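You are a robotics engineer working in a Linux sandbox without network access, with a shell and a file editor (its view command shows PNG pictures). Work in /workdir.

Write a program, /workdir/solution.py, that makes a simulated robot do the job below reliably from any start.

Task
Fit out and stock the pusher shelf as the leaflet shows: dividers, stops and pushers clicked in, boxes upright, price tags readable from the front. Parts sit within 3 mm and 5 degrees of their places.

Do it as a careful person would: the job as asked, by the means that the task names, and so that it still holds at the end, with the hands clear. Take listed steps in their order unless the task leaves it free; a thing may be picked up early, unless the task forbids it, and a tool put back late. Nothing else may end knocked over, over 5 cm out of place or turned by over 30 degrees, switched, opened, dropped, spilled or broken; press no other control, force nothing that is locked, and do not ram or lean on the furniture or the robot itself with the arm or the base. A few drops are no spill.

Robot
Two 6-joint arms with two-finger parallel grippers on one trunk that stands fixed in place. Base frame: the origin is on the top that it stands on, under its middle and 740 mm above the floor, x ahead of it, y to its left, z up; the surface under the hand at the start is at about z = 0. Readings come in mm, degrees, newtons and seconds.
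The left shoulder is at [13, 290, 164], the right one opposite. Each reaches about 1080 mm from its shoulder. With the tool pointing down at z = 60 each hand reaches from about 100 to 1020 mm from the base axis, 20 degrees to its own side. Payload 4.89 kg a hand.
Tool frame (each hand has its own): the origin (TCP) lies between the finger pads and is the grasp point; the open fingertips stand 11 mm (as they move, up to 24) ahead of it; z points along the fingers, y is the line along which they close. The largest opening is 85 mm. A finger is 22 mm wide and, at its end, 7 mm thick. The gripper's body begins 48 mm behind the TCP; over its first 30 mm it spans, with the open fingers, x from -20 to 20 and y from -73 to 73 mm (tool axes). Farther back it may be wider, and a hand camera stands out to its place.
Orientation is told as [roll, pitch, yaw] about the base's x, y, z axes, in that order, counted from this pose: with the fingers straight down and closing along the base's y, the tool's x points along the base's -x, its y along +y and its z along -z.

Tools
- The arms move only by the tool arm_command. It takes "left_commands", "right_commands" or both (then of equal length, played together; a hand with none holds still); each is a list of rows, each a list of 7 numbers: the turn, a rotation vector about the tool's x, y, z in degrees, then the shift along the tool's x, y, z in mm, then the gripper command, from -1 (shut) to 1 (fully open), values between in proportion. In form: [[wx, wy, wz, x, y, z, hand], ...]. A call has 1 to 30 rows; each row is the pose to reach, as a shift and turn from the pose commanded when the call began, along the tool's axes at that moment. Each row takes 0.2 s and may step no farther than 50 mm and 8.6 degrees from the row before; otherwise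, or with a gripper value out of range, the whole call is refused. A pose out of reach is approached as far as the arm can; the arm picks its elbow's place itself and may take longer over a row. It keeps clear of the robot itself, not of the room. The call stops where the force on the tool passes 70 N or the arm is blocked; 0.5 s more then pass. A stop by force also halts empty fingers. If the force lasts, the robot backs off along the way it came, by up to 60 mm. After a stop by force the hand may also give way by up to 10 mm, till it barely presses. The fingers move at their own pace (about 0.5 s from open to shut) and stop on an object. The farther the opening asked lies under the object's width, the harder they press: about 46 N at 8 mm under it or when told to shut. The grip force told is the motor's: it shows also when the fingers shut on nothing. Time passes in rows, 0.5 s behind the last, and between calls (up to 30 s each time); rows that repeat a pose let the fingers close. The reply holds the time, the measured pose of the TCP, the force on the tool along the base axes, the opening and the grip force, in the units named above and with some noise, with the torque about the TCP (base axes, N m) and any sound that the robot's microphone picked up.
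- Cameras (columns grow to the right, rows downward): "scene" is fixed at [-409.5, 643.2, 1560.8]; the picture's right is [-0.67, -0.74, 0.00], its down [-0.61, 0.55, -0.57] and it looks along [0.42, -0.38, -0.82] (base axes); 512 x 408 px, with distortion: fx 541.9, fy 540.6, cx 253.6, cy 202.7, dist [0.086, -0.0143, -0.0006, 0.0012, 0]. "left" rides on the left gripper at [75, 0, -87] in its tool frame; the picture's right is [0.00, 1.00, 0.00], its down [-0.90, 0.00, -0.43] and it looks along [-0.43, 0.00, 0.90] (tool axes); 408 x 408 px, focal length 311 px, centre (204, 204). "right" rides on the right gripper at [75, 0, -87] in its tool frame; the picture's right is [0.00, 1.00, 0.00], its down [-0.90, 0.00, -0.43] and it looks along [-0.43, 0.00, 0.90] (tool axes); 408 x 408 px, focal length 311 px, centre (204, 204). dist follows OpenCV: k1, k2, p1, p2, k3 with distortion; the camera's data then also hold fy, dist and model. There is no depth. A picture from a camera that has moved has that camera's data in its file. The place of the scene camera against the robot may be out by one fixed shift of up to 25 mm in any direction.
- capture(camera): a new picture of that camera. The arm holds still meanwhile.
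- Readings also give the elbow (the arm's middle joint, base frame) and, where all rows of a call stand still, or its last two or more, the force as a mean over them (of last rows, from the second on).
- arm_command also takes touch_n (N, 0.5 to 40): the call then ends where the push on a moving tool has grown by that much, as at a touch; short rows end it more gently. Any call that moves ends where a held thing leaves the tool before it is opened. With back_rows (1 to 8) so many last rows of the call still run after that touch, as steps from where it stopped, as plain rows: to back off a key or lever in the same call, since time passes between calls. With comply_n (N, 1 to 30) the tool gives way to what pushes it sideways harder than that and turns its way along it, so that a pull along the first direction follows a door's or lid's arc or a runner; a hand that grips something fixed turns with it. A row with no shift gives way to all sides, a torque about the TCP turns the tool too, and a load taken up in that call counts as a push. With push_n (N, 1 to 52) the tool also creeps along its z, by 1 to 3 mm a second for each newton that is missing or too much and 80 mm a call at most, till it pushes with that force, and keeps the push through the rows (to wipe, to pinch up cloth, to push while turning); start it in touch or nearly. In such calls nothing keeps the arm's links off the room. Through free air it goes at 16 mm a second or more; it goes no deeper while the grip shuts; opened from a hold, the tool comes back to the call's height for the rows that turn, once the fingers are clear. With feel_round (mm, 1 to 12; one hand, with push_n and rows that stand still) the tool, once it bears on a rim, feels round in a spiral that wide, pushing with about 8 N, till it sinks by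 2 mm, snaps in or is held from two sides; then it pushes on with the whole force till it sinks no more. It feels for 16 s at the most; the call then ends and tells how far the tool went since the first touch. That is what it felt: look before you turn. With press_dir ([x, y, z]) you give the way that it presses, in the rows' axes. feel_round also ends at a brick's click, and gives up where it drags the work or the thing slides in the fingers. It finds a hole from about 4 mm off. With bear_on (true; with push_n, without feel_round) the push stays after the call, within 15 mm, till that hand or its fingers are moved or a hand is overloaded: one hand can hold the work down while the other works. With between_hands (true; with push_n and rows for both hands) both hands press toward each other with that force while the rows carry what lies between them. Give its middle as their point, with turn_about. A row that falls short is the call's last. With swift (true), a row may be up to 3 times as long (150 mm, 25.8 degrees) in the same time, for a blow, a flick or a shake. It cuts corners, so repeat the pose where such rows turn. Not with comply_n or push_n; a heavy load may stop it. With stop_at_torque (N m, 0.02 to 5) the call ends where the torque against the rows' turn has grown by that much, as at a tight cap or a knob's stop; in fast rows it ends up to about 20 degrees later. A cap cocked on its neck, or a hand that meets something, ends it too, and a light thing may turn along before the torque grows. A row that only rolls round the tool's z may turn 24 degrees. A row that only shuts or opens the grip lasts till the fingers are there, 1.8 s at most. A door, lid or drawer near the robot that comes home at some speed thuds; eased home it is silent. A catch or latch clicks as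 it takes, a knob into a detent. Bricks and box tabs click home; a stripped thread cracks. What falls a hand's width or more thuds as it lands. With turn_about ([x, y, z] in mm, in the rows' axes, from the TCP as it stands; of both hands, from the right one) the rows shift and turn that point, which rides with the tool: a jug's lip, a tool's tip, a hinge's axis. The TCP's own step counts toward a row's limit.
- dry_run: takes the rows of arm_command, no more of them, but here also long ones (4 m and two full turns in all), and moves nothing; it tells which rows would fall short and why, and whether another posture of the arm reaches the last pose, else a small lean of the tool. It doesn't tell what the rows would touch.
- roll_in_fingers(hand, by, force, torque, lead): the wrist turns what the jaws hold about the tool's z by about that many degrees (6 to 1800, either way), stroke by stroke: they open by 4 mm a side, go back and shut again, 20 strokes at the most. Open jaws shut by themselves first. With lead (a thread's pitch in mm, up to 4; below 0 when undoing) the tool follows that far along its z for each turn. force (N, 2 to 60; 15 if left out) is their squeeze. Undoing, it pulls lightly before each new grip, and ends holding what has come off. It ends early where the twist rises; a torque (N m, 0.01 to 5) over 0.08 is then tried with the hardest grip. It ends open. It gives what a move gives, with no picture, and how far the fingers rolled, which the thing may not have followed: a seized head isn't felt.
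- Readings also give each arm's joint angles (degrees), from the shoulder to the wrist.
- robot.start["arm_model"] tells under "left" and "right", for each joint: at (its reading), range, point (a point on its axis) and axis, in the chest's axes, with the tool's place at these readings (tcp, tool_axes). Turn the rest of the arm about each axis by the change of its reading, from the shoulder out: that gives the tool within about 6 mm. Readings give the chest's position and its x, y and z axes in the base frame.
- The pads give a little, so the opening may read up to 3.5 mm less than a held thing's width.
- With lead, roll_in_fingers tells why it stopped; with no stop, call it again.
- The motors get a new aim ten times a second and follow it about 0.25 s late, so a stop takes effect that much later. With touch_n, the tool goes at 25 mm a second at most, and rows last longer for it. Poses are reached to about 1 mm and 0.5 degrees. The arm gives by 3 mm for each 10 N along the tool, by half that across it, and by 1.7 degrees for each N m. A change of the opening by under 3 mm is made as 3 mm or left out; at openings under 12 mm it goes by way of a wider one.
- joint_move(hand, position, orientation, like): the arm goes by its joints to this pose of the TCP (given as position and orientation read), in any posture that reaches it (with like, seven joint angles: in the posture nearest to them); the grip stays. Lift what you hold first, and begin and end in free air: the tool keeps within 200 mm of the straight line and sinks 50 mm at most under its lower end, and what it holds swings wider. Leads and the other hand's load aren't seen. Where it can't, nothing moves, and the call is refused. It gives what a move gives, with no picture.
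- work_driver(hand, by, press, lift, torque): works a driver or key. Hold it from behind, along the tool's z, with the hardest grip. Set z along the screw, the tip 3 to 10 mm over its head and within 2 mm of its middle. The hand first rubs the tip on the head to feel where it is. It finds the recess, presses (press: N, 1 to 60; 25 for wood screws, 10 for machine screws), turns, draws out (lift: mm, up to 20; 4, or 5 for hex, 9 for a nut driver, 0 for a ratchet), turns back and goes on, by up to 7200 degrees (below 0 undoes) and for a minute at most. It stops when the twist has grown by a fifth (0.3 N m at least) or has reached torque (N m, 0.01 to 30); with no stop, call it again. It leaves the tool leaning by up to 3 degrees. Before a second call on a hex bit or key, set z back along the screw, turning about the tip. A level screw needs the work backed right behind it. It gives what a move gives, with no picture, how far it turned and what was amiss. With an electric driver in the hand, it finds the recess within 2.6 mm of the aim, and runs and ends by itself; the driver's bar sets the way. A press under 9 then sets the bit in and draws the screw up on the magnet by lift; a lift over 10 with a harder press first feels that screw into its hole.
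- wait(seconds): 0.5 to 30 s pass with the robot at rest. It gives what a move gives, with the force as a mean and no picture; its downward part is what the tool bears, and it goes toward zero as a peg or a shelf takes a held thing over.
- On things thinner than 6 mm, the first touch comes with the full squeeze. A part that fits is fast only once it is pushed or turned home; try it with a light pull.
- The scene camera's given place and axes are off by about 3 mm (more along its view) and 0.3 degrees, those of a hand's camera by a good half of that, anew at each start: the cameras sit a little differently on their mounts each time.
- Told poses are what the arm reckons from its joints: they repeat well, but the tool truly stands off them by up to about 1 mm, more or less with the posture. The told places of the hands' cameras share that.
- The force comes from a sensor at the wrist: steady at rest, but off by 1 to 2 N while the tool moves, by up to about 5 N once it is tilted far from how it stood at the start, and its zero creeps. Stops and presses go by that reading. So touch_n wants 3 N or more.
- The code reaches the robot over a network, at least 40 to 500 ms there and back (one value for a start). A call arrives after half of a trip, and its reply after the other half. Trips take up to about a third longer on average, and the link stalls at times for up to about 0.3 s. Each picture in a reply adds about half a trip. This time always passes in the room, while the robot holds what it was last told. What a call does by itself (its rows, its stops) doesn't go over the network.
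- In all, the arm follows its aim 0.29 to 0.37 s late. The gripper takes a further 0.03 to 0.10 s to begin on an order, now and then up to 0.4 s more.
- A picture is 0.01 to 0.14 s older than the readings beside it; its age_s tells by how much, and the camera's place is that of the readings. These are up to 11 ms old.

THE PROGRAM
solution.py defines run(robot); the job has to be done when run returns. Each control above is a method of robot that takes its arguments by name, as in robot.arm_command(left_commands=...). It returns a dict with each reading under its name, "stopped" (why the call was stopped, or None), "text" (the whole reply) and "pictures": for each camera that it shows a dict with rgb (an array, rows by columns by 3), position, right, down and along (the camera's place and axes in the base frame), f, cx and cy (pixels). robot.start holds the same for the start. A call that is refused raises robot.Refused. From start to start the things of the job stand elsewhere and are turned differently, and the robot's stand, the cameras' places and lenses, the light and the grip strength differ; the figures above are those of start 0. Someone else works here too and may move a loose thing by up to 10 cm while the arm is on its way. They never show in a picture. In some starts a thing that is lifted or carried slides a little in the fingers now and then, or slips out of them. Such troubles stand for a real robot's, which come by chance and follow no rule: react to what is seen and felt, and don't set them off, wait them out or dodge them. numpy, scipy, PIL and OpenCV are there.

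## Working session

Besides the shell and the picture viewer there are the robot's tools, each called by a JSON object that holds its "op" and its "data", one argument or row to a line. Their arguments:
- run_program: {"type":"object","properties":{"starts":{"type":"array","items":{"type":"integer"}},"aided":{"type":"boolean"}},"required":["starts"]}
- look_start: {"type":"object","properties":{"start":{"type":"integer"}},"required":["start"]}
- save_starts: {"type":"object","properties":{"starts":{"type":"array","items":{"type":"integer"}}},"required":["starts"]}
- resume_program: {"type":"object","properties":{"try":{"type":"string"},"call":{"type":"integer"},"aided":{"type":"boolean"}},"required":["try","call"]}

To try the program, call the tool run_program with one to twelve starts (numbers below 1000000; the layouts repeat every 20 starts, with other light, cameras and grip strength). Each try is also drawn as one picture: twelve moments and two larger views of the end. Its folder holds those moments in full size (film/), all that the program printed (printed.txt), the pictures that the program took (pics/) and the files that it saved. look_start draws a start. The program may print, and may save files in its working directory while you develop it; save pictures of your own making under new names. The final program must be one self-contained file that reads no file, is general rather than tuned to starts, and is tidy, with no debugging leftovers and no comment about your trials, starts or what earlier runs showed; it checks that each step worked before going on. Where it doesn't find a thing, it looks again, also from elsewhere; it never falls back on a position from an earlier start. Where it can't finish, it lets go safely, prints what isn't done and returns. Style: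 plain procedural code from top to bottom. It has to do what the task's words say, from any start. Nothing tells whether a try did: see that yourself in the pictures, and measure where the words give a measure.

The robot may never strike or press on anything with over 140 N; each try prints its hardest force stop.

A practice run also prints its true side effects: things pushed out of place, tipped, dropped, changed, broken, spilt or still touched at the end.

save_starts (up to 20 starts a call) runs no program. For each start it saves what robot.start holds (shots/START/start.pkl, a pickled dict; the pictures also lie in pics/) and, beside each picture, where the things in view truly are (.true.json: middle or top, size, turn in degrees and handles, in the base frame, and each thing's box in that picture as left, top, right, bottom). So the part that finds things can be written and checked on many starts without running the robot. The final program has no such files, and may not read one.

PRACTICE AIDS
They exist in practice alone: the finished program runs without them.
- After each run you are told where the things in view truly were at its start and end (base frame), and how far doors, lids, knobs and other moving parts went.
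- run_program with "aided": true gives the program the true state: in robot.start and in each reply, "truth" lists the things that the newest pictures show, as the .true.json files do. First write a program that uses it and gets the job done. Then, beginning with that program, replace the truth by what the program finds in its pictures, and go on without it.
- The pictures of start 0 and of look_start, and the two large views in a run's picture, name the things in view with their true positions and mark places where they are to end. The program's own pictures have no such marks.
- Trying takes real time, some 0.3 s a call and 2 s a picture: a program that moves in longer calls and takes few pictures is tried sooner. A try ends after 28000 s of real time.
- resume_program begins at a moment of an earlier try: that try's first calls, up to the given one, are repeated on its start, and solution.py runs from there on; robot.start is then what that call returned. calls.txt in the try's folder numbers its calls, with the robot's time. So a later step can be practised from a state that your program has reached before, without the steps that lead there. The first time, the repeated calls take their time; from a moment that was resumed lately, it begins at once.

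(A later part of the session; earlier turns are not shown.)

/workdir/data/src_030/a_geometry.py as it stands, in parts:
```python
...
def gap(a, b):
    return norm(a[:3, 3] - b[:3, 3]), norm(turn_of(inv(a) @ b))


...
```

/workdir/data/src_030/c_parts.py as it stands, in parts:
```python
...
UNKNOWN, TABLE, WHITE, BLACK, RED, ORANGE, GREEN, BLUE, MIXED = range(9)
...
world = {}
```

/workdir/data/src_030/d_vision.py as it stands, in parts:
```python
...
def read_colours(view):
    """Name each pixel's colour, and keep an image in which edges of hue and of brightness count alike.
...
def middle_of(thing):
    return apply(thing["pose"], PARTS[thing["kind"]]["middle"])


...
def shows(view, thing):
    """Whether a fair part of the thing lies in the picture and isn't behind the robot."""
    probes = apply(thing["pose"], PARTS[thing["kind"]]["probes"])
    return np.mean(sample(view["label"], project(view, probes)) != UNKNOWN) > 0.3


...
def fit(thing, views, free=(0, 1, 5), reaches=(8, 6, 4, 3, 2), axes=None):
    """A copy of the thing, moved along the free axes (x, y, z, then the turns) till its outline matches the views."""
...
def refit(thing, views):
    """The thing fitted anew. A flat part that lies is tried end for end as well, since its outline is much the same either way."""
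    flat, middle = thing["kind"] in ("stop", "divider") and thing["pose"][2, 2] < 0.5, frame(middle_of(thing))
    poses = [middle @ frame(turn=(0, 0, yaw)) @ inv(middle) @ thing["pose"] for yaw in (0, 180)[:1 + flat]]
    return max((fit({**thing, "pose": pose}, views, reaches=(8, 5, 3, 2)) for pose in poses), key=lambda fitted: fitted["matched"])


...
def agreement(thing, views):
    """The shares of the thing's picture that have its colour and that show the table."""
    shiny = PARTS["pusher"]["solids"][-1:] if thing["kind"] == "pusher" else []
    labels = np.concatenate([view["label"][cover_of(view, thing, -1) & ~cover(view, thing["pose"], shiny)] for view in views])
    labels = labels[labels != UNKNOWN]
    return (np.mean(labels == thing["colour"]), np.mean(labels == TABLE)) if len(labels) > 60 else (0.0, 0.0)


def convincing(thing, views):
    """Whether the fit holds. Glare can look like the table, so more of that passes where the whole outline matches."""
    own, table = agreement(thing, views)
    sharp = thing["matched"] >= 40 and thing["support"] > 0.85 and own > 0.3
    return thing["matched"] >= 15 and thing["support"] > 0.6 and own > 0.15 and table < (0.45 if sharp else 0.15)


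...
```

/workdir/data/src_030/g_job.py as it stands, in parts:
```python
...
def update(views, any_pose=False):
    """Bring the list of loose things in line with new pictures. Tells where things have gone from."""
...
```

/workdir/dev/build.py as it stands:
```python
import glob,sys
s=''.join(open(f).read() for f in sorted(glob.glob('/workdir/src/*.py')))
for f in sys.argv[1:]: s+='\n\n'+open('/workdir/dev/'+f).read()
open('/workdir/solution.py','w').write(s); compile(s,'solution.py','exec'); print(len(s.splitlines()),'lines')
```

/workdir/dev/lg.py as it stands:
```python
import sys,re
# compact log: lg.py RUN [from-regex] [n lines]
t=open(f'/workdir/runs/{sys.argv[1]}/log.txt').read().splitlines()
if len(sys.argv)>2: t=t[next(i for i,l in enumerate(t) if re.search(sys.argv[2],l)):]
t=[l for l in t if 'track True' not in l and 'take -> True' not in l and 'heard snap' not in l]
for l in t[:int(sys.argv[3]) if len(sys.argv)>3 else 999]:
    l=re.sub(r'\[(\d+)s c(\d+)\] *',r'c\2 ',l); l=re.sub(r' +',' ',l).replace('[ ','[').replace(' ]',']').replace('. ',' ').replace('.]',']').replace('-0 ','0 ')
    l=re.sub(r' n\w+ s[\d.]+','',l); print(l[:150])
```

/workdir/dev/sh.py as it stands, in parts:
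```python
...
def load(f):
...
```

```bash
cd /workdir && python3 dev/lg.py 030_start71 | grep -v "sits True\|it sank" | cut -c1-200 | head -110; echo; python3 dev/lg.py 030_start66 | grep -v "sits True\|it sank" | cut -c1-200 | sed -n 17,45p
```

```text
c77 survey 19 [4, 7, 6] [323.89 51.85 28] 0.04 [323.3 52.1 28.2]
c77 FILL divider white (26, -108.0, -6.0) real 263
c79 take left>shelf white divider (318.4,306.2,27.0) yaw 86.5 tilt 0 w3 open15 tilt 0->0 tip[0 0 24] way1 cost 0.8
 stopped: stopped in row 4 (left hand): the held thing left the tool; the commanded pose is now the measured one
c90 find_lost [('divider', 2)]
c109 search 2 5 2s ['white divider (286.4,309.3,7.9) yaw 95.8 tilt 91 LEAN ']
c109 take -> False 84.8 0.1
c112 take left>shelf white divider (405.4,275.9,27.0) yaw -92.1 tilt 0 w3 open15 tilt 0->0 tip[0 0 24] way1 cost 0.8
c126 lower 9.2 [-0.4, 0.1, 0.1]
c127 click True [0.2 -0.6 5.2] [0.1 0.8 0.1] [0.4, -0.4, 1.6]
c129 FILL divider white (26, -36.0, -6.0) real 456
c132 take left>shelf white divider (141.6,281.0,27.0) yaw -101.6 tilt 0 w3 open15 tilt 22->22 tip[-3.8 0 34.8] way1 cost 1.9
c146 lower 5.8 [-0.3, -0.8, 2.4]
c147 click True [2.6 -0.7 -0.4] [-0.1 -0.2 0.2] [0.0, 0.0, 1.5]
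c149 FILL divider white (26, 36.0, -6.0) real 546
c151 take left>hand white divider (286.4,309.3,7.9) yaw 95.8 tilt 91 w7 open19 tilt 1->45 tip[-55 -3.5 3.5] way1 cost 5.3
 stopped: stopped in row 1 (left hand): the held thing left the tool; the commanded pose is now the measured one
c162 find_lost [('divider', 2)]
c181 search 3 5 2s ['white divider (294.2,324.2,5.2) yaw -110.2 tilt 98 ', 'white divider (186.7,284.7,5.2) yaw 104.0 tilt 98 ']
c181 take -> False 85.1 0.1
c185 take left>hand white divider (294.2,324.2,5.2) yaw -110.2 tilt 98 w7 open19 tilt 8->45 tip[-55 -3.5 3.5] way1 cost 4.7
c201 has_slid 0 [0 0 0] [0 0 0] 0 0.0 False 4 
c209 hand_over True
c216 lower 4.4 [-0.8, 0.7, 0.4]
c217 click True [1.9 0 -0.2] [0 0 -0.2] [-0.1, -0.7, 3.0]
c219 FILL divider white (26, 108.0, -6.0) real 847
c221 take right>hand white divider (186.7,284.7,5.2) yaw 104.0 tilt 98 w7 open19 tilt 8->45 tip[-55 -3.5 3.5] way1 cost 7.2
c237 has_slid 0 [0 0 0] [0 0 -0.1] 41 1.0 True 5 
c245 hand_over True
c250 lower 1.0 [0.6, 0.5, 1.6]
c251 click True [-0.4 0.8 -0.1] [0.1 0.2 -0] [-12.7, 6.4, 50.0]
c253 FILL tag red (-91, 72.0, -6.0) real 974
c255 take left>shelf red tag (228.8,-384.0,8.0) yaw 13.1 tilt 0 w52 open64 tilt 0->0 tip[0 0 8.5] way1 cost 3.9
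c269 lower 0.0 [0.2, -0.1, 1.1]
c273 FILL tag blue (-91, 0.0, -6.0) real 1039
c277 take right>shelf blue tag (226.5,-142.7,8.0) yaw -14.0 tilt 0 w52 open64 tilt 0->0 tip[0 0 8.5] way1 cost 2.1
c291 lower 0.1 [-0.7, 0.1, 1.3]
c295 FILL tag green (-91, -72.0, -6.0) real 1116
c299 take left>shelf green tag (145.9,-263.0,8.0) yaw 86.2 tilt 0 w30 open42 tilt 0->0 tip[0 0 8.5] way1 cost 4.2
c302 search None 1 0s ['green tag (52.1,-298.2,8.0) yaw 87.5 tilt 0 ']
c302 track False green tag (146.0,-263.3,8.0) yaw 86.4 tilt 0 6
c304 take -> False 85.1 0.1
c308 take right>table green tag (52.1,-298.2,8.0) yaw 87.5 tilt 0 w52 open64 tilt 30->30 tip[-2.3 0 7.1] way2 cost 5.9
c317 put_on_table [120 -120 0]
 heard thud
 stopped: stopped in row 16 (right hand): the held thing left the tool; the commanded pose is now the measured one
c322 find_lost [('tag', 6)]
c339 search 7 5 1s ['green tag (20.6,-199.3,14.0) yaw 17.6 tilt 93 LEAN ']
c341 take right>table green tag (20.6,-199.3,14.0) yaw 17.6 tilt 93 w52 open64 tilt 33->60 tip[0.9 0 10.5] way1 cost 6.2
c350 put_on_table [540 -330 0]
c356 lower 1.7 [-0.2, -1.6, 0.0]
c360 take right>shelf green tag (540.0,-330.0,8.0) yaw 90.0 tilt 0 w30 open42 tilt 0->0 tip[0 0 8.5] way1 cost 1.5
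c374 lower 0.5 [0.8, 0.2, 1.6]
c378 FILL stop orange (-46, 72.0, -6.0) real 1405
c384 take left>shelf orange stop (444.2,472.7,18.0) yaw -77.7 tilt 0 w4 open16 tilt 0->0 tip[0 0 10] way1 cost 1.1
c399 lower 6.3 [-0.3, 0.5, 0.2]
c400 click True [-0.8 0.3 1.9] [0.3 0.2 -0.2] [-0.3, 0.7, 1.0]
c402 FILL stop orange (-46, 0.0, -6.0) real 1511
c405 take left>shelf orange stop (372.1,457.3,18.0) yaw -76.7 tilt 0 w4 open16 tilt 0->0 tip[0 0 10] way1 cost 1.1
c420 lower 3.2 [-1.0, 0.3, 1.3]
c421 click True [-0.8 0.4 2] [0.1 0 -0.2] [-10.6, 13.4, 48.7]
c423 FILL stop orange (-46, -72.0, -6.0) real 1597
c433 take left>table orange stop (181.6,515.9,18.0) yaw -111.2 tilt 0 w46 open58 tilt 30->30 tip[3.5 0 8.9] way1 cost 4.4
c442 put_on_table [340 310 0]
c453 lower 0.3 [0.1, 2.2, -0.4]
c457 take left>shelf orange stop (340.0,310.0,18.0) yaw 120.0 tilt 0 w4 open16 tilt 0->0 tip[0 0 10] way1 cost 1.1
c471 lower 4.0 [0.0, 1.0, -0.3]
c472 click True [0.5 -0.7 -0.3] [-0.1 0 0.1] [-11.9, 13.2, 47.3]
c474 FILL box red (-27, 72.0, 0) real 1761
c479 take right>shelf red box (404.5,-256.2,45.0) yaw -159.1 tilt 0 w30 open42 tilt 0->0 tip[0 0 55.5] way1 cost 0.7
c494 lower -0.3 [-0.5, -0.3, 4.4]
c498 FILL box green (-27, -72.0, 0) real 1835
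c500 take right>shelf green box (295.6,-146.9,45.0) yaw 40.3 tilt 0 w30 open42 tilt 0->0 tip[0 0 55.5] way1 cost 0.7
c515 lower 6.6 [0.1, -0.1, 1.7]
c519 FILL box blue (-27, 0.0, 0) real 1915
c522 take right>shelf blue box (432.5,-368.6,45.0) yaw 179.9 tilt 0 w30 open42 tilt 0->0 tip[0 0 55.5] way1 cost 0.7
c537 lower -0.1 [0.2, 0.4, 2.3]
c541 FILL box red (6, 72.0, 0) real 1994
c543 take right>shelf red box (322.6,-252.0,45.0) yaw -12.8 tilt 0 w56 open68 tilt 0->0 tip[0 0 55.5] way1 cost 1.5
c558 lower 0.0 [0.2, 0.6, 3.0]
c562 FILL box green (6, -72.0, 0) real 2064
c565 take right>shelf green box (389.9,-131.1,45.0) yaw 158.8 tilt 0 w56 open68 tilt 0->0 tip[0 0 55.5] way1 cost 1.5
c569 find_lost [('box', 6)]
c582 search 8 5 1s ['green box (389.5,-130.3,45.0) yaw -22.8 tilt 0 ']
c582 track False green box (389.5,-130.0,45.0) yaw 157.1 tilt 0 9
c583 take -> False 85.1 0.1
c586 take right>shelf green box (389.5,-130.3,45.0) yaw -22.8 tilt 0 w56 open68 tilt 0->0 tip[0 0 55.5] way1 cost 1.5
c601 lower 0.3 [-1.5, 0.4, 1.9]
c605 FILL box blue (6, 0.0, 0) real 2205
c607 take right>shelf blue box (296.0,-374.9,45.0) yaw -36.0 tilt 0 w56 open68 tilt 0->0 tip[0 0 81.5] way1 cost 3.2
c622 lower -0.0 [-0.2, 0.3, 2.1]
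c635 FILL pusher black (47, 72.0, -6.0) real 2301
c639 take left>shelf black pusher (310.7,446.5,33.0) yaw -7.0 tilt 0 w18 open30 tilt 8->8 tip[1.4 0 17.5] way1 cost 2.1
c653 lower 6.7 [-0.4, 0.4, 0.6]
c654 click True [-0.8 0.8 1.7] [0.1 2.9 -0] [-0.2, 0.9, 1.8]
c656 FILL pusher black (47, 0.0, -6.0) real 2385
c659 take left>shelf black pusher (465.6,348.7,33.0) yaw -25.0 tilt 0 w18 open30 tilt 8->8 tip[1.4 0 17.5] way1 cost 2.1
 heard thud
 stopped: stopped in row 17 (left hand): the held thing left the tool; the commanded pose is now the measured one
c672 find_lost [('pusher', 3)]
c690 search 10 5 2s ['black pusher (201.7,281.7,18.0) yaw 97.7 tilt 90 ']
c702 take left>table black pusher (201.7,281.7,18.0) yaw 97.7 tilt 90 w18 open30 tilt 30->60 tip[-6.1 0 23.5] way1 cost 4.9
c711 put_on_table [350 320 0]
c717 lower 0.3 [1.4, 0.9, -2.1]
c721 take left>shelf black pusher (350.0,320.0,33.0) yaw 0.0 tilt 0 w18 open30 tilt 8->8 tip[1.9 0 21] way1 cost 2.3
c735 lower 1.5 [0.0, 0.8, 1.2]
c736 click True [0.2 0.6 -1.1] [0.2 0.5 0.1] [-10.7, 8.5, 46.2]
c738 FILL pusher black (47, -72.0, -6.0) real 2638
c740 take left>table black pusher (224.4,435.3,18.0) yaw 152.4 tilt 90 w18 open30 tilt 30->60 tip[-6.1 0 23.5] way1 cost 4.9
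c749 put_on_table [350 320 0]

c154 click True [-0.3 0.1 -0.1] [-0.2 0.6 0.2] [-9.0, 4.8, 46.4]
c156 FILL tag red (-91, 72.0, -6.0) real 536
c158 take left>shelf red tag (158.1,-342.3,8.0) yaw -81.6 tilt 0 w30 open42 tilt 8->8 tip[0 -0.1 10] way2 cost 7.3
c171 lower 10.2 [-0.8, -0.8, 0.6]
c173 click False [0.3 3.9 7.2] [-1.7 -1.7 0.2] [-3.1, 1.9, 12.7]
c179 take left>shelf red tag (232.4,124.3,30.0) yaw -0.0 tilt 0 w52 open64 tilt 0->0 tip[0 0 8.5] way1 cost 1.4
c180 track False red tag (233.2,128.8,30.0) yaw -1.3 tilt 0 2
c180 take -> False 85.2 0.0
c183 take left>shelf red tag (233.2,128.8,30.0) yaw -1.3 tilt 0 w52 open64 tilt 0->0 tip[0 0 8.5] way1 cost 1.4
 stopped: stopped in row 4 (left hand): the held thing left the tool; the commanded pose is now the measured one
c194 find_lost [('tag', 4)]
c207 search 3 4 1s ['red tag (168.4,115.4,8.0) yaw 90.5 tilt 0 ']
c207 take -> False 85.2 0.0
c209 take left>shelf red tag (168.4,115.4,8.0) yaw 90.5 tilt 0 w30 open42 tilt 0->0 tip[0 0 8.5] way1 cost 1.5
c223 lower -0.0 [-0.4, -0.1, 0.0]
c227 FILL tag blue (-91, 0.0, -6.0) real 793
c231 take right>shelf blue tag (142.0,-24.8,8.0) yaw 30.4 tilt 0 w30 open42 tilt 8->8 tip[0 0.1 10] way1 cost 1.9
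c245 lower 0.4 [0.0, -0.3, 0.8]
c249 FILL tag green (-91, -72.0, -6.0) real 860
c253 take left>shelf green tag (156.6,-250.3,8.0) yaw 15.8 tilt 0 w30 open42 tilt 0->0 tip[0 0 8.5] way1 cost 4.0
c256 search None 1 0s ['green tag (172.4,-300.2,8.0) yaw -164.4 tilt 0 ']
c256 track False green tag (157.1,-250.4,8.0) yaw 15.7 tilt 0 4
c258 take -> False 84.8 0.2
c260 take left>shelf green tag (172.4,-300.2,8.0) yaw 15.6 tilt 0 w30 open42 tilt 8->8 tip[0 -0.1 10] way1 cost 5.4
c274 lower 4.1 [0.5, -0.4, -0.1]
c276 click False [-0.7 -0.6 0.1] [-0.2 -0.4 -0] [0.6, -0.4, 9.8]
c280 FILL stop orange (-46, 72.0, -6.0) real 955
c284 take left>shelf orange stop (389.4,479.8,18.0) yaw -93.6 tilt 0 w4 open16 tilt 0->0 tip[0 0 10] way1 cost 1.1
c298 lower 4.4 [0.4, -1.2, 0.8]
```

```bash
cd /workdir && export OMP_NUM_THREADS=1 OPENBLAS_NUM_THREADS=1 && cat > dev/t52.py <<'E'
import sys,glob,pickle
exec(''.join(open(f).read() for f in sorted(glob.glob('/workdir/src/*.py'))))
np.set_printoptions(precision=2,suppress=True)
ims=[]
PAL=np.array([(0,0,0),(90,120,90),(255,255,255),(40,40,40),(255,0,0),(255,150,0),(0,255,0),(0,0,255),(150,150,150)],np.uint8)
for f in sys.argv[1:]:
    w,t,views=pickle.load(open(f,'rb')); world.clear(); world.update(w)
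    for v in views: read_colours(v)
    v=views[-1]
    g=[x for x in world['things'] if x['kind']=='box' and x['colour']==GREEN and not x['place']]
    for x in g:
        if shows(v,x):
            m=fit(x,[v]); r=refit(x,views)
            print(f,len(views),middle_of(x),np.round(agreement(x,[v]),2),m['matched'],round(m['support'],2),convincing(m,[v]),np.round(gap(m['pose'],x['pose']),1),'|',r['matched'],round(r['support'],2),convincing(r,[v]))
    ims.append(np.vstack([v['rgb'],PAL[v['label']]]))
cv2.imwrite('/workdir/view/a.png',np.hstack(ims)[...,::-1])
E
python3 dev/t52.py runs/030_start73/010_track.pkl runs/030_start71/009_track.pkl runs/030_start65/007_track.pkl
```

```text
runs/030_start73/010_track.pkl 2 [ 391.25 -142.12   45.  ] [0.45 0.18] 93 0.8 False [0.6 0.4] | 198 0.84 False
runs/030_start71/009_track.pkl 2 [ 389.47 -130.26   45.  ] [0.29 0.27] 98 0.91 False [0.5 0.5] | 212 0.94 False
runs/030_start65/007_track.pkl 1 [ 366.11 -196.72   45.  ] [0.68 0.09] 102 0.96 True [1.  1.5] | 102 0.95 True
runs/030_start65/007_track.pkl 1 [ 300.19 -209.18   45.  ] [0.35 0.3 ] 41 0.65 False [1.8 6.4] | 40 0.68 False
```

View /workdir/view/a.png

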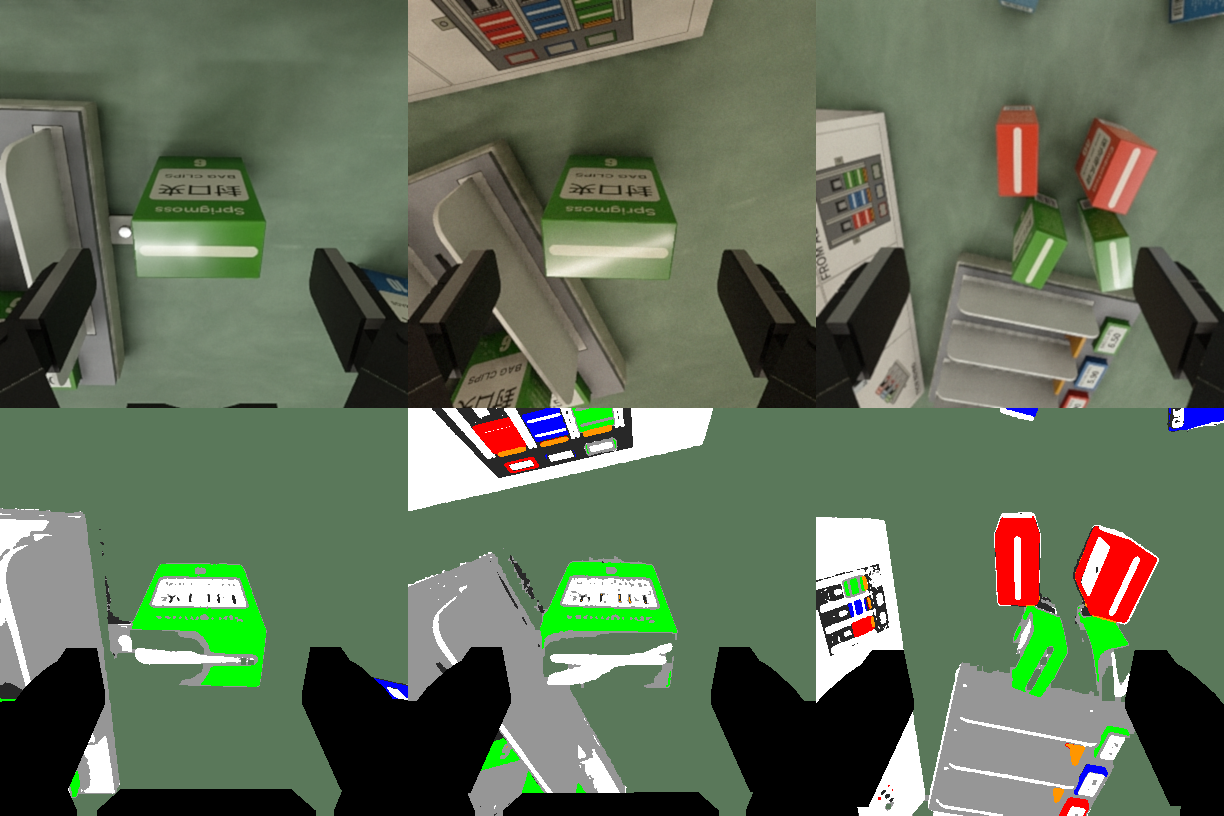

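```bash
cd /workdir && cp -r src data/src_031 && python3 dev/build.py x_log.py
```

```text
1980 lines
```

{"op": "run_program", "data": {
  "starts": [74,76,77,78,79,80,81,82,87,95]
}}

```text
start 74: the program ran to its end; ended at 897 s after 537 calls; force stops 0; side effects: none; picture: runs/031_start74/film.png
truly, at the start (base frame, mm): mini zip bag box middle [307.0, -357.0, 45.0], turned 168.0 degrees; mini zip bag box middle [428.0, -351.0, 45.0], turned -115.0 degrees; red price tag middle [212.0, -433.0, 8.0], turned -122.0 degrees; ice cube bag box middle [323.0, -438.0, 45.0], turned -101.0 degrees; ice cube bag box middle [432.0, -429.0, 45.0], turned -127.0 degrees; bag clip box middle [299.0, -263.0, 45.0], turned -98.0 degrees; bag clip box middle [377.0, -273.0, 45.0], turned -90.0 degrees; green price tag middle [186.0, -279.0, 8.0], turned 7.0 degrees; shelf divider middle [128.0, 112.0, 27.0], turned 30.0 degrees; shelf divider middle [237.0, 187.0, 27.0], turned 27.0 degrees; shelf divider middle [326.0, 190.0, 27.0], turned -7.0 degrees; shelf divider middle [395.0, 195.0, 27.0], turned -13.0 degrees; front stop middle [162.0, 351.0, 18.0], turned -10.0 degrees; lane pusher middle [118.0, 235.0, 33.0], turned -52.0 degrees; front stop middle [190.0, 298.0, 18.0], turned -10.0 degrees; lane pusher middle [286.0, 349.0, 33.0], turned -88.0 degrees
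truly, at the end (base frame, mm): mini zip bag box middle [329.0, 24.0, 73.0], turned 90.0 degrees; mini zip bag box middle [297.0, 24.0, 73.0], turned -90.0 degrees; red price tag middle [232.0, 25.0, 30.0], turned -90.0 degrees; ice cube bag box middle [296.0, -47.0, 73.0], turned -90.0 degrees; ice cube bag box middle [329.0, -48.0, 73.0], turned -90.0 degrees; blue price tag middle [233.0, -48.0, 30.0], turned -90.0 degrees; bag clip box middle [296.0, -120.0, 73.0], turned -90.0 degrees; bag clip box middle [328.0, -120.0, 73.0], turned -90.0 degrees; green price tag middle [233.0, -120.0, 30.0], turned -90.0 degrees; shelf divider middle [349.0, -84.0, 49.0], turned 90.0 degrees; shelf divider middle [349.0, -156.0, 49.0], turned 90.0 degrees; shelf divider middle [349.0, -12.0, 49.0], turned -90.0 degrees; shelf divider middle [349.0, 60.0, 49.0], turned -90.0 degrees; front stop middle [277.0, -120.0, 40.0], turned -90.0 degrees; lane pusher middle [370.0, -48.0, 55.0], turned -90.0 degrees; front stop middle [277.0, -48.0, 40.0], turned -90.0 degrees

start 76: the program ran to its end; ended at 1229 s after 927 calls; force stops 0; side effects: none; picture: runs/031_start76/film.png
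truly, at the start (base frame, mm): mini zip bag box middle [311.0, -246.0, 45.0], turned 175.0 degrees; mini zip bag box middle [455.0, -157.0, 45.0], turned -121.0 degrees; red price tag middle [121.0, -201.0, 8.0], turned 11.0 degrees; ice cube bag box middle [309.0, -324.0, 45.0], turned -113.0 degrees; ice cube bag box middle [457.0, -333.0, 45.0], turned -92.0 degrees; blue price tag middle [207.0, -154.0, 8.0], turned -111.0 degrees; bag clip box middle [308.0, -181.0, 45.0], turned -97.0 degrees; bag clip box middle [389.0, -123.0, 45.0], turned -105.0 degrees; green price tag middle [231.0, -293.0, 8.0], turned -77.0 degrees; shelf divider middle [204.0, 225.0, 27.0], turned -25.0 degrees; shelf divider middle [271.0, 288.0, 27.0], turned 0.0 degrees; shelf divider middle [330.0, 304.0, 27.0], turned 5.0 degrees; shelf divider middle [383.0, 280.0, 27.0], turned 9.0 degrees; front stop middle [139.0, 510.0, 18.0], turned -5.0 degrees; lane pusher middle [209.0, 379.0, 18.0], turned -7.0 degrees; front stop middle [234.0, 465.0, 6.0], turned 123.0 degrees
truly, at the end (base frame, mm): mini zip bag box middle [330.0, 124.0, 73.0], turned 90.0 degrees; mini zip bag box middle [297.0, 123.0, 73.0], turned -90.0 degrees; red price tag middle [233.0, 125.0, 30.0], turned -90.0 degrees; ice cube bag box middle [297.0, 52.0, 73.0], turned -90.0 degrees; ice cube bag box middle [330.0, 52.0, 73.0], turned -90.0 degrees; blue price tag middle [232.0, 52.0, 30.0], turned -90.0 degrees; bag clip box middle [297.0, -21.0, 73.0], turned -90.0 degrees; bag clip box middle [329.0, -20.0, 73.0], turned -90.0 degrees; green price tag middle [232.0, -20.0, 30.0], turned -90.0 degrees; shelf divider middle [349.0, 88.0, 49.0], turned -90.0 degrees; shelf divider middle [349.0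, 160.0, 49.0], turned -90.0 degrees; shelf divider middle [349.0, 16.0, 49.0], turned 90.0 degrees; shelf divider middle [349.0, -56.0, 49.0], turned 90.0 degrees; front stop middle [277.0, -20.0, 40.0], turned 90.0 degrees; lane pusher middle [370.0, -20.0, 55.0], turned -90.0 degrees; front stop middle [277.0, 52.0, 40.0], turned 90.0 degrees

start 77: the program ran to its end; ended at 1083 s after 546 calls; force stops 0; side effects: none; picture: runs/031_start77/film.png
truly, at the start (base frame, mm): mini zip bag box middle [295.0, -328.0, 45.0], turned -103.0 degrees; mini zip bag box middle [411.0, -330.0, 45.0], turned -86.0 degrees; red price tag middle [207.0, -439.0, 8.0], turned -121.0 degrees; ice cube bag box middle [306.0, -464.0, 45.0], turned 16.0 degrees; ice cube bag box middle [395.0, -414.0, 45.0], turned -79.0 degrees; bag clip box middle [313.0, -236.0, 45.0], turned -74.0 degrees; bag clip box middle [384.0, -247.0, 45.0], turned -97.0 degrees; green price tag middle [185.0, -320.0, 8.0], turned 175.0 degrees; shelf divider middle [203.0, 221.0, 27.0], turned 28.0 degrees; shelf divider middle [292.0, 217.0, 27.0], turned 3.0 degrees; shelf divider middle [329.0, 210.0, 27.0], turned 1.0 degrees; shelf divider middle [407.0, 206.0, 27.0], turned -18.0 degrees; lane pusher middle [222.0, 342.0, 33.0], turned -74.0 degrees; front stop middle [285.0, 405.0, 18.0], turned -3.0 degrees; lane pusher middle [317.0, 340.0, 33.0], turned -92.0 degrees; front stop middle [415.0, 313.0, 18.0], turned -3.0 degrees
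truly, at the end (base frame, mm): mini zip bag box middle [297.0, 24.0, 73.0], turned -90.0 degrees; mini zip bag box middle [330.0, 24.0, 73.0], turned -90.0 degrees; red price tag middle [232.0, 25.0, 30.0], turned -90.0 degrees; ice cube bag box middle [329.0, -49.0, 73.0], turned 90.0 degrees; ice cube bag box middle [297.0, -47.0, 73.0], turned -90.0 degrees; blue price tag middle [233.0, -48.0, 30.0], turned -90.0 degrees; bag clip box middle [297.0, -120.0, 73.0], turned -90.0 degrees; bag clip box middle [329.0, -120.0, 73.0], turned -90.0 degrees; green price tag middle [232.0, -120.0, 30.0], turned -90.0 degrees; shelf divider middle [349.0, -84.0, 49.0], turned 90.0 degrees; shelf divider middle [349.0, -12.0, 49.0], turned 90.0 degrees; shelf divider middle [349.0, 60.0, 49.0], turned 90.0 degrees; shelf divider middle [349.0, -156.0, 49.0], turned -90.0 degrees; front stop middle [277.0, -120.0, 40.0], turned 90.0 degrees; lane pusher middle [370.0, -120.0, 55.0], turned -90.0 degrees; front stop middle [277.0, -48.0, 40.0], turned -90.0 degrees

start 78: the program ran to its end; ended at 1185 s after 571 calls; force stops 0; side effects: none; picture: runs/031_start78/film.png
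truly, at the start (base frame, mm): mini zip bag box middle [302.0, -334.0, 45.0], turned -89.0 degrees; mini zip bag box middle [433.0, -345.0, 45.0], turned -69.0 degrees; red price tag middle [240.0, -436.0, 8.0], turned -12.0 degrees; ice cube bag box middle [316.0, -416.0, 45.0], turned -115.0 degrees; ice cube bag box middle [439.0, -428.0, 45.0], turned -112.0 degrees; blue price tag middle [112.0, -155.0, 8.0], turned -36.0 degrees; bag clip box middle [301.0, -231.0, 45.0], turned -54.0 degrees; bag clip box middle [370.0, -254.0, 45.0], turned -91.0 degrees; green price tag middle [214.0, -344.0, 8.0], turned -126.0 degrees; shelf divider middle [129.0, 163.0, 27.0], turned -17.0 degrees; shelf divider middle [247.0, 183.0, 27.0], turned 12.0 degrees; shelf divider middle [325.0, 215.0, 27.0], turned -5.0 degrees; shelf divider middle [383.0, 216.0, 27.0], turned -12.0 degrees; front stop middle [237.0, 469.0, 6.0], turned -134.0 degrees; lane pusher middle [176.0, 317.0, 18.0], turned 17.0 degrees; front stop middle [442.0, 345.0, 6.0], turned 78.0 degrees
truly, at the end (base frame, mm): mini zip bag box middle [329.0, 24.0, 73.0], turned -90.0 degrees; mini zip bag box middle [296.0, 24.0, 73.0], turned -90.0 degrees; red price tag middle [232.0, 24.0, 30.0], turned -90.0 degrees; ice cube bag box middle [296.0, -48.0, 73.0], turned -90.0 degrees; ice cube bag box middle [328.0, -48.0, 73.0], turned -90.0 degrees; blue price tag middle [232.0, -48.0, 30.0], turned -90.0 degrees; bag clip box middle [296.0, -119.0, 73.0], turned -90.0 degrees; bag clip box middle [330.0, -121.0, 73.0], turned -90.0 degrees; green price tag middle [232.0, -120.0, 30.0], turned -90.0 degrees; shelf divider middle [349.0, -156.0, 49.0], turned -90.0 degrees; shelf divider middle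 [349.0, -84.0, 49.0], turned 90.0 degrees; shelf divider middle [349.0, -12.0, 49.0], turned -90.0 degrees; shelf divider middle [349.0, 60.0, 49.0], turned -90.0 degrees; front stop middle [277.0, -120.0, 40.0], turned -90.0 degrees; lane pusher middle [370.0, -120.0, 55.0], turned -90.0 degrees; front stop middle [277.0, -48.0, 40.0], turned -90.0 degrees

start 79: the program ran to its end; ended at 1299 s after 693 calls; force stops 0; side effects: none; picture: runs/031_start79/film.png
truly, at the start (base frame, mm): mini zip bag box middle [287.0, -332.0, 45.0], turned -75.0 degrees; mini zip bag box middle [403.0, -348.0, 45.0], turned -97.0 degrees; red price tag middle [347.0, -345.0, 8.0], turned -89.0 degrees; ice cube bag box middle [283.0, -456.0, 45.0], turned -55.0 degrees; ice cube bag box middle [421.0, -450.0, 45.0], turned 65.0 degrees; blue price tag middle [111.0, -163.0, 8.0], turned -84.0 degrees; bag clip box middle [312.0, -244.0, 45.0], turned -69.0 degrees; bag clip box middle [411.0, -260.0, 45.0], turned -82.0 degrees; shelf divider middle [123.0, 89.0, 27.0], turned -9.0 degrees; shelf divider middle [240.0, 200.0, 5.0], turned 6.0 degrees; shelf divider middle [334.0, 213.0, 5.0], turned 13.0 degrees; shelf divider middle [456.0, 203.0, 27.0], turned -13.0 degrees; front stop middle [202.0, 377.0, 18.0], turned 3.0 degrees; front stop middle [387.0, 438.0, 18.0], turned 2.0 degrees; lane pusher middle [268.0, 345.0, 33.0], turned -75.0 degrees; front stop middle [309.0, 413.0, 18.0], turned 39.0 degrees
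truly, at the end (base frame, mm): mini zip bag box middle [297.0, 24.0, 73.0], turned -90.0 degrees; mini zip bag box middle [329.0, 25.0, 73.0], turned -90.0 degrees; red price tag middle [232.0, 25.0, 30.0], turned -90.0 degrees; ice cube bag box middle [297.0, -48.0, 73.0], turned -90.0 degrees; ice cube bag box middle [329.0, -49.0, 73.0], turned 90.0 degrees; blue price tag middle [232.0, -48.0, 30.0], turned -90.0 degrees; bag clip box middle [328.0, -119.0, 73.0], turned -90.0 degrees; bag clip box middle [297.0, -121.0, 73.0], turned -90.0 degrees; green price tag middle [233.0, -120.0, 30.0], turned -90.0 degrees; shelf divider middle [349.0, -84.0, 49.0], turned -90.0 degrees; shelf divider middle [349.0, 60.0, 49.0], turned 90.0 degrees; shelf divider middle [349.0, -12.0, 49.0], turned 90.0 degrees; shelf divider middle [349.0, -156.0, 49.0], turned -90.0 degrees; front stop middle [277.0, -120.0, 40.0], turned 90.0 degrees; lane pusher middle [370.0, -120.0, 55.0], turned -90.0 degrees; front stop middle [277.0, 24.0, 40.0], turned 90.0 degrees
The orange stop slipped out of the right hand.
The blue box slipped out of the right hand.
The blue box slipped out of the right hand.

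start 80: the program ran to its end; ended at 890 s after 514 calls; force stops 0; side effects: none; picture: runs/031_start80/film.png
truly, at the start (base frame, mm): mini zip bag box middle [281.0, -316.0, 45.0], turned -99.0 degrees; mini zip bag box middle [458.0, -319.0, 45.0], turned -152.0 degrees; red price tag middle [255.0, -480.0, 8.0], turned -62.0 degrees; ice cube bag box middle [368.0, -343.0, 45.0], turned 179.0 degrees; ice cube bag box middle [477.0, -429.0, 45.0], turned -71.0 degrees; blue price tag middle [107.0, -138.0, 8.0], turned -106.0 degrees; bag clip box middle [414.0, -228.0, 45.0], turned -86.0 degrees; green price tag middle [334.0, -403.0, 8.0], turned -93.0 degrees; shelf divider middle [113.0, 114.0, 27.0], turned 31.0 degrees; shelf divider middle [202.0, 207.0, 27.0], turned -5.0 degrees; shelf divider middle [303.0, 220.0, 27.0], turned -4.0 degrees; shelf divider middle [420.0, 188.0, 27.0], turned -14.0 degrees; front stop middle [164.0, 338.0, 18.0], turned -28.0 degrees; lane pusher middle [233.0, 346.0, 18.0], turned 29.0 degrees; front stop middle [439.0, 311.0, 18.0], turned -6.0 degrees; lane pusher middle [299.0, 337.0, 33.0], turned -90.0 degrees
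truly, at the end (base frame, mm): mini zip bag box middle [331.0, 24.0, 73.0], turned -90.0 degrees; mini zip bag box middle [296.0, 25.0, 73.0], turned -90.0 degrees; red price tag middle [232.0, 24.0, 30.0], turned -90.0 degrees; ice cube bag box middle [329.0, -47.0, 73.0], turned 90.0 degrees; ice cube bag box middle [296.0, -49.0, 73.0], turned -90.0 degrees; blue price tag middle [232.0, -48.0, 30.0], turned -90.0 degrees; bag clip box middle [330.0, -120.0, 73.0], turned -90.0 degrees; bag clip box middle [296.0, -120.0, 73.0], turned -90.0 degrees; green price tag middle [232.0, -120.0, 30.0], turned -90.0 degrees; shelf divider middle [349.0, 60.0, 49.0], turned 90.0 degrees; shelf divider middle [349.0, -12.0, 49.0], turned -90.0 degrees; shelf divider middle [349.0, -84.0, 49.0], turned -90.0 degrees; shelf divider middle [349.0, -156.0, 49.0], turned -90.0 degrees; front stop middle [277.0, -120.0, 40.0], turned -90.0 degrees; lane pusher middle [370.0, -120.0, 55.0], turned -90.0 degrees; front stop middle [277.0, -48.0, 40.0], turned -90.0 degrees

start 81: the program ran to its end; ended at 1120 s after 664 calls; force stops 0; side effects: none; picture: runs/031_start81/film.png
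truly, at the start (base frame, mm): mini zip bag box middle [298.0, -329.0, 45.0], turned -168.0 degrees; mini zip bag box middle [439.0, -241.0, 45.0], turned -78.0 degrees; red price tag middle [209.0, -407.0, 8.0], turned 143.0 degrees; ice cube bag box middle [308.0, -461.0, 45.0], turned -95.0 degrees; ice cube bag box middle [425.0, -337.0, 45.0], turned -60.0 degrees; bag clip box middle [317.0, -253.0, 45.0], turned -106.0 degrees; bag clip box middle [373.0, -243.0, 45.0], turned -87.0 degrees; green price tag middle [204.0, -329.0, 8.0], turned -154.0 degrees; shelf divider middle [128.0, 135.0, 27.0], turned 3.0 degrees; shelf divider middle [227.0, 182.0, 27.0], turned -13.0 degrees; shelf divider middle [293.0, 195.0, 27.0], turned -8.0 degrees; shelf divider middle [400.0, 186.0, 27.0], turned 31.0 degrees; front stop middle [290.0, 442.0, 18.0], turned 4.0 degrees; front stop middle [355.0, 294.0, 18.0], turned 25.0 degrees; lane pusher middle [242.0, 343.0, 33.0], turned -79.0 degrees; front stop middle [396.0, 424.0, 18.0], turned -3.0 degrees
truly, at the end (base frame, mm): mini zip bag box middle [328.0, 24.0, 73.0], turned -90.0 degrees; mini zip bag box middle [295.0, 24.0, 73.0], turned -90.0 degrees; red price tag middle [233.0, 24.0, 30.0], turned -90.0 degrees; ice cube bag box middle [295.0, -47.0, 73.0], turned -90.0 degrees; ice cube bag box middle [328.0, -47.0, 73.0], turned 90.0 degrees; blue price tag middle [232.0, -47.0, 30.0], turned -90.0 degrees; bag clip box middle [329.0, -120.0, 73.0], turned -90.0 degrees; bag clip box middle [297.0, -120.0, 73.0], turned -90.0 degrees; green price tag middle [232.0, -120.0, 30.0], turned -90.0 degrees; shelf divider middle [349.0, 60.0, 49.0], turned 90.0 degrees; shelf divider middle [349.0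, -156.0, 49.0], turned -90.0 degrees; shelf divider middle [349.0, -12.0, 49.0], turned -90.0 degrees; shelf divider middle [349.0, -84.0, 49.0], turned 90.0 degrees; front stop middle [277.0, -120.0, 40.0], turned 90.0 degrees; lane pusher middle [370.0, -120.0, 55.0], turned -90.0 degrees; front stop middle [277.0, -48.0, 40.0], turned 90.0 degrees
The blue box slipped out of the right hand.
The black pusher slipped out of the left hand.

start 82: the program ran to its end; ended at 1588 s after 752 calls; force stops 0; side effects: none; picture: runs/031_start82/film.png
truly, at the start (base frame, mm): mini zip bag box middle [296.0, -250.0, 45.0], turned -84.0 degrees; mini zip bag box middle [476.0, -129.0, 45.0], turned -72.0 degrees; red price tag middle [324.0, -392.0, 8.0], turned -66.0 degrees; ice cube bag box middle [166.0, -296.0, 45.0], turned -78.0 degrees; ice cube bag box middle [480.0, -256.0, 45.0], turned -119.0 degrees; blue price tag middle [245.0, -154.0, 8.0], turned 52.0 degrees; bag clip box middle [308.0, -146.0, 45.0], turned -84.0 degrees; bag clip box middle [402.0, -150.0, 45.0], turned -140.0 degrees; green price tag middle [221.0, -226.0, 8.0], turned -84.0 degrees; shelf divider middle [130.0, 252.0, 27.0], turned -13.0 degrees; shelf divider middle [276.0, 295.0, 27.0], turned 10.0 degrees; shelf divider middle [337.0, 319.0, 27.0], turned -9.0 degrees; shelf divider middle [404.0, 277.0, 27.0], turned 7.0 degrees; front stop middle [330.0, 503.0, 18.0], turned 1.0 degrees; front stop middle [442.0, 474.0, 18.0], turned 7.0 degrees; lane pusher middle [434.0, 396.0, 33.0], turned -92.0 degrees
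truly, at the end (base frame, mm): mini zip bag box middle [295.0, 125.0, 73.0], turned -90.0 degrees; mini zip bag box middle [330.0, 124.0, 73.0], turned 90.0 degrees; red price tag middle [232.0, 124.0, 30.0], turned -90.0 degrees; ice cube bag box middle [329.0, 53.0, 73.0], turned -89.0 degrees; ice cube bag box middle [296.0, 53.0, 73.0], turned -90.0 degrees; blue price tag middle [232.0, 52.0, 30.0], turned -91.0 degrees; bag clip box middle [329.0, -20.0, 73.0], turned -90.0 degrees; bag clip box middle [296.0, -19.0, 73.0], turned -90.0 degrees; green price tag middle [232.0, -20.0, 30.0], turned -90.0 degrees; shelf divider middle [349.0, 88.0, 49.0], turned -90.0 degrees; shelf divider middle [349.0, 16.0, 49.0], turned 90.0 degrees; shelf divider middle [349.0, -56.0, 49.0], turned -90.0 degrees; shelf divider middle [349.0, 160.0, 49.0], turned -90.0 degrees; front stop middle [277.0, -20.0, 40.0], turned -90.0 degrees; lane pusher middle [370.0, -20.0, 55.0], turned -90.0 degrees; front stop middle [277.0, 124.0, 40.0], turned 90.0 degrees
The white divider slipped out of the left hand.
The white divider slipped out of the left hand.
The white divider slipped out of the left hand.
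A red box doesn't sit right and is put in again.

start 87: the program ran to its end; ended at 1208 s after 684 calls; force stops 0; side effects: none; picture: runs/031_start87/film.png
truly, at the start (base frame, mm): mini zip bag box middle [291.0, -384.0, 45.0], turned -76.0 degrees; mini zip bag box middle [464.0, -379.0, 45.0], turned -82.0 degrees; ice cube bag box middle [321.0, -545.0, 45.0], turned -88.0 degrees; ice cube bag box middle [440.0, -462.0, 45.0], turned -2.0 degrees; blue price tag middle [160.0, -252.0, 8.0], turned -77.0 degrees; bag clip box middle [278.0, -304.0, 45.0], turned -84.0 degrees; bag clip box middle [400.0, -303.0, 45.0], turned -64.0 degrees; green price tag middle [238.0, -430.0, 8.0], turned -95.0 degrees; shelf divider middle [126.0, 34.0, 27.0], turned 12.0 degrees; shelf divider middle [228.0, 154.0, 27.0], turned 35.0 degrees; shelf divider middle [332.0, 139.0, 5.0], turned -174.0 degrees; shelf divider middle [389.0, 160.0, 27.0], turned 2.0 degrees; front stop middle [202.0, 310.0, 6.0], turned 6.0 degrees; lane pusher middle [135.0, 266.0, 33.0], turned -89.0 degrees; front stop middle [292.0, 389.0, 18.0], turned 2.0 degrees; lane pusher middle [307.0, 279.0, 33.0], turned -101.0 degrees
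truly, at the end (base frame, mm): mini zip bag box middle [297.0, -27.0, 73.0], turned -90.0 degrees; mini zip bag box middle [330.0, -27.0, 73.0], turned -90.0 degrees; red price tag middle [233.0, -26.0, 30.0], turned -90.0 degrees; ice cube bag box middle [296.0, -99.0, 73.0], turned -90.0 degrees; ice cube bag box middle [330.0, -100.0, 73.0], turned 90.0 degrees; blue price tag middle [232.0, -98.0, 30.0], turned -90.0 degrees; bag clip box middle [329.0, -171.0, 73.0], turned -90.0 degrees; bag clip box middle [298.0, -170.0, 73.0], turned -90.0 degrees; green price tag middle [232.0, -170.0, 30.0], turned -90.0 degrees; shelf divider middle [349.0, -62.0, 49.0], turned 90.0 degrees; shelf divider middle [349.0, -206.0, 49.0], turned 90.0 degrees; shelf divider middle [349.0, 10.0, 49.0], turned 90.0 degrees; shelf divider middle [349.0, -134.0, 49.0], turned 90.0 degrees; front stop middle [277.0, -170.0, 40.0], turned 90.0 degrees; front stop middle [277.0, -26.0, 40.0], turned 90.0 degrees; lane pusher middle [370.0, -26.0, 55.0], turned -90.0 degrees
A blue box doesn't sit right and is put in again.

start 95: the program ran to its end; ended at 1228 s after 653 calls; force stops 0; side effects: none; picture: runs/031_start95/film.png
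truly, at the start (base frame, mm): mini zip bag box middle [301.0, -349.0, 45.0], turned -99.0 degrees; mini zip bag box middle [451.0, -301.0, 45.0], turned -69.0 degrees; ice cube bag box middle [429.0, -468.0, 45.0], turned -75.0 degrees; ice cube bag box middle [394.0, -387.0, 45.0], turned -93.0 degrees; blue price tag middle [167.0, -226.0, 8.0], turned -74.0 degrees; bag clip box middle [286.0, -253.0, 45.0], turned -114.0 degrees; bag clip box middle [375.0, -231.0, 45.0], turned -37.0 degrees; shelf divider middle [168.0, 172.0, 27.0], turned -20.0 degrees; shelf divider middle [255.0, 205.0, 27.0], turned 7.0 degrees; shelf divider middle [311.0, 199.0, 27.0], turned 7.0 degrees; shelf divider middle [390.0, 223.0, 5.0], turned -19.0 degrees; front stop middle [270.0, 451.0, 18.0], turned 29.0 degrees; lane pusher middle [140.0, 307.0, 33.0], turned -97.0 degrees; front stop middle [310.0, 406.0, 18.0], turned 8.0 degrees; lane pusher middle [253.0, 330.0, 33.0], turned -60.0 degrees; front stop middle [389.0, 414.0, 6.0], turned -1.0 degrees
truly, at the end (base frame, mm): mini zip bag box middle [297.0, 24.0, 73.0], turned -89.0 degrees; mini zip bag box middle [328.0, 24.0, 73.0], turned -90.0 degrees; red price tag middle [232.0, 24.0, 30.0], turned -90.0 degrees; ice cube bag box middle [329.0, -47.0, 73.0], turned -90.0 degrees; ice cube bag box middle [297.0, -49.0, 73.0], turned -90.0 degrees; blue price tag middle [232.0, -48.0, 30.0], turned -90.0 degrees; bag clip box middle [329.0, -119.0, 73.0], turned -90.0 degrees; bag clip box middle [297.0, -119.0, 73.0], turned -90.0 degrees; green price tag middle [232.0, -120.0, 30.0], turned -90.0 degrees; shelf divider middle [349.0, -156.0, 49.0], turned -90.0 degrees; shelf divider middle [349.0,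 -84.0, 49.0], turned 90.0 degrees; shelf divider middle [349.0, -12.0, 49.0], turned 90.0 degrees; shelf divider middle [349.0, 60.0, 49.0], turned 90.0 degrees; front stop middle [277.0, -120.0, 40.0], turned 90.0 degrees; lane pusher middle [370.0, -48.0, 55.0], turned -90.0 degrees; front stop middle [277.0, 24.0, 40.0], turned 90.0 degrees
The white divider slipped out of the left hand.
The orange stop slipped out of the left hand.
```

```bash
cd /workdir; for s in 74 76 77 78 79 80 81 82 87 95; do echo $s clicks $(grep -c "click True" runs/031_start$s/log.txt) snaps $(grep -c "heard snap" runs/031_start$s/log.txt) "|" $(grep "heard\|stopped" runs/031_start$s/log.txt | grep -v "snap\|it sank" | sed 's/stopped: stopped in row [0-9]* ([a-z]* hand)://; s/; the commanded.*//' | sort | uniq -c | tr '\n' ';'); done; grep -h "sits False" runs/031*/log.txt;  python3 dev/lg.py 031_start82 | grep -v "sits True\|it sank" | cut -c1-170 | tail -28; python3 dev/lg.py 031_start87 | grep -v "it sank" | cut -c1-170 | tail -42 | grep -B12 -A4 "sits False"
```

```text
74 clicks 10 snaps 10 |
76 clicks 10 snaps 10 |
77 clicks 10 snaps 10 |
78 clicks 10 snaps 10 |
79 clicks 10 snaps 10 | 3 the held thing left the tool; 3 heard thud;
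80 clicks 10 snaps 10 |
81 clicks 10 snaps 10 | 2 the held thing left the tool; 2 heard thud;
82 clicks 10 snaps 10 | 1 the arm was blocked; 3 the held thing left the tool; 1 heard thud;
87 clicks 10 snaps 10 |
95 clicks 10 snaps 10 | 2 the held thing left the tool;
[1367s c651]     sits False red box 3 [-2.4  0.4  0. ] [0.  0.  0.3]  6
[903s c511]     sits False blue box 1 [ 2.1 -1.7  0. ] [0.  0.  0.2]  7
[914s c520]     sits False blue box 4 [ 2.3 -1.5  0. ] [0.  0.  0.2]  8
c550 FILL box blue (-27, 0.0, 0) real 1902
c553 take right>shelf blue box (479.6,-256.4,45.0) yaw -28.7 tilt 0 w30 open42 tilt 0->0 tip[0 0 55.5] way1 cost 0.7
c568 lower 0.2 [0.7, -0.6, 1.5]
c572 FILL box red (6, 72.0, 0) real 1965
c574 take right>shelf red box (475.6,-129.1,45.0) yaw -161.6 tilt 0 w56 open68 tilt 15->15 tip[-0.3 0 59] way1 cost 1.4
c590 lower 0.3 [0.3, -1.1, 1.3]
c594 FILL box green (6, -72.0, 0) real 2045
c596 take right>shelf green box (307.4,-146.4,45.0) yaw -175.0 tilt 0 w56 open68 tilt 0->0 tip[0 0 55.5] way1 cost 1.5
c611 lower 0.2 [0.4, -0.4, 1.1]
c615 FILL box blue (6, 0.0, 0) real 2113
c619 take right>shelf blue box (165.6,-295.9,45.0) yaw 10.1 tilt 0 w56 open68 tilt 15->15 tip[-0.3 0 83] way1 cost 5.2
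c636 lower 0.2 [0.6, -0.2, 1.7]
c651 sits False red box 3 [-2.4 0.4 0] [0 0 0.3] 6
c655 take left>shelf red box (326.1,124.4,73.0) yaw 0.3 tilt 0 w56 open63 tilt 0->0 tip[0 0 81.5] way1 cost 5.3
c670 lower 0.1 [-0.7, -0.6, -0.2]
c683 FILL pusher black (47, 72.0, -6.0) real 2388
c685 take left>shelf black pusher (433.8,396.3,33.0) yaw -2.1 tilt 0 w18 open30 tilt 8->8 tip[1.4 0 17.5] way1 cost 2.1
c699 lower 1.5 [-0.7, -0.5, -0.1]
c700 click True [0.4 0.4 0] [0.3 0.3 -0.1] [-12.8, 5.3, 48.5]
c702 FILL pusher black (47, 0.0, -6.0) real 2460
c704 take left>shelf black pusher (276.9,414.9,33.0) yaw 0.7 tilt 0 w18 open30 tilt 8->8 tip[1.4 0 17.5] way1 cost 2.1
c718 lower 1.0 [-0.1, -0.2, -0.2]
c719 click True [0.4 0.2 -3.3] [0.1 0.4 -0.1] [-8.0, 8.1, 43.8]
c721 FILL pusher black (47, -72.0, -6.0) real 2529
c723 take left>shelf black pusher (210.2,434.7,33.0) yaw -14.9 tilt 0 w18 open30 tilt 22->22 tip[-1 0 24.7] way2 cost 4.3
c737 lower 0.9 [-1.2, 0.0, -0.1]
c738 click True [0.8 0 -3.6] [0 0.7 0.3] [-8.8, 7.9, 44.9]
c752 END real 2640 cpu 92
```

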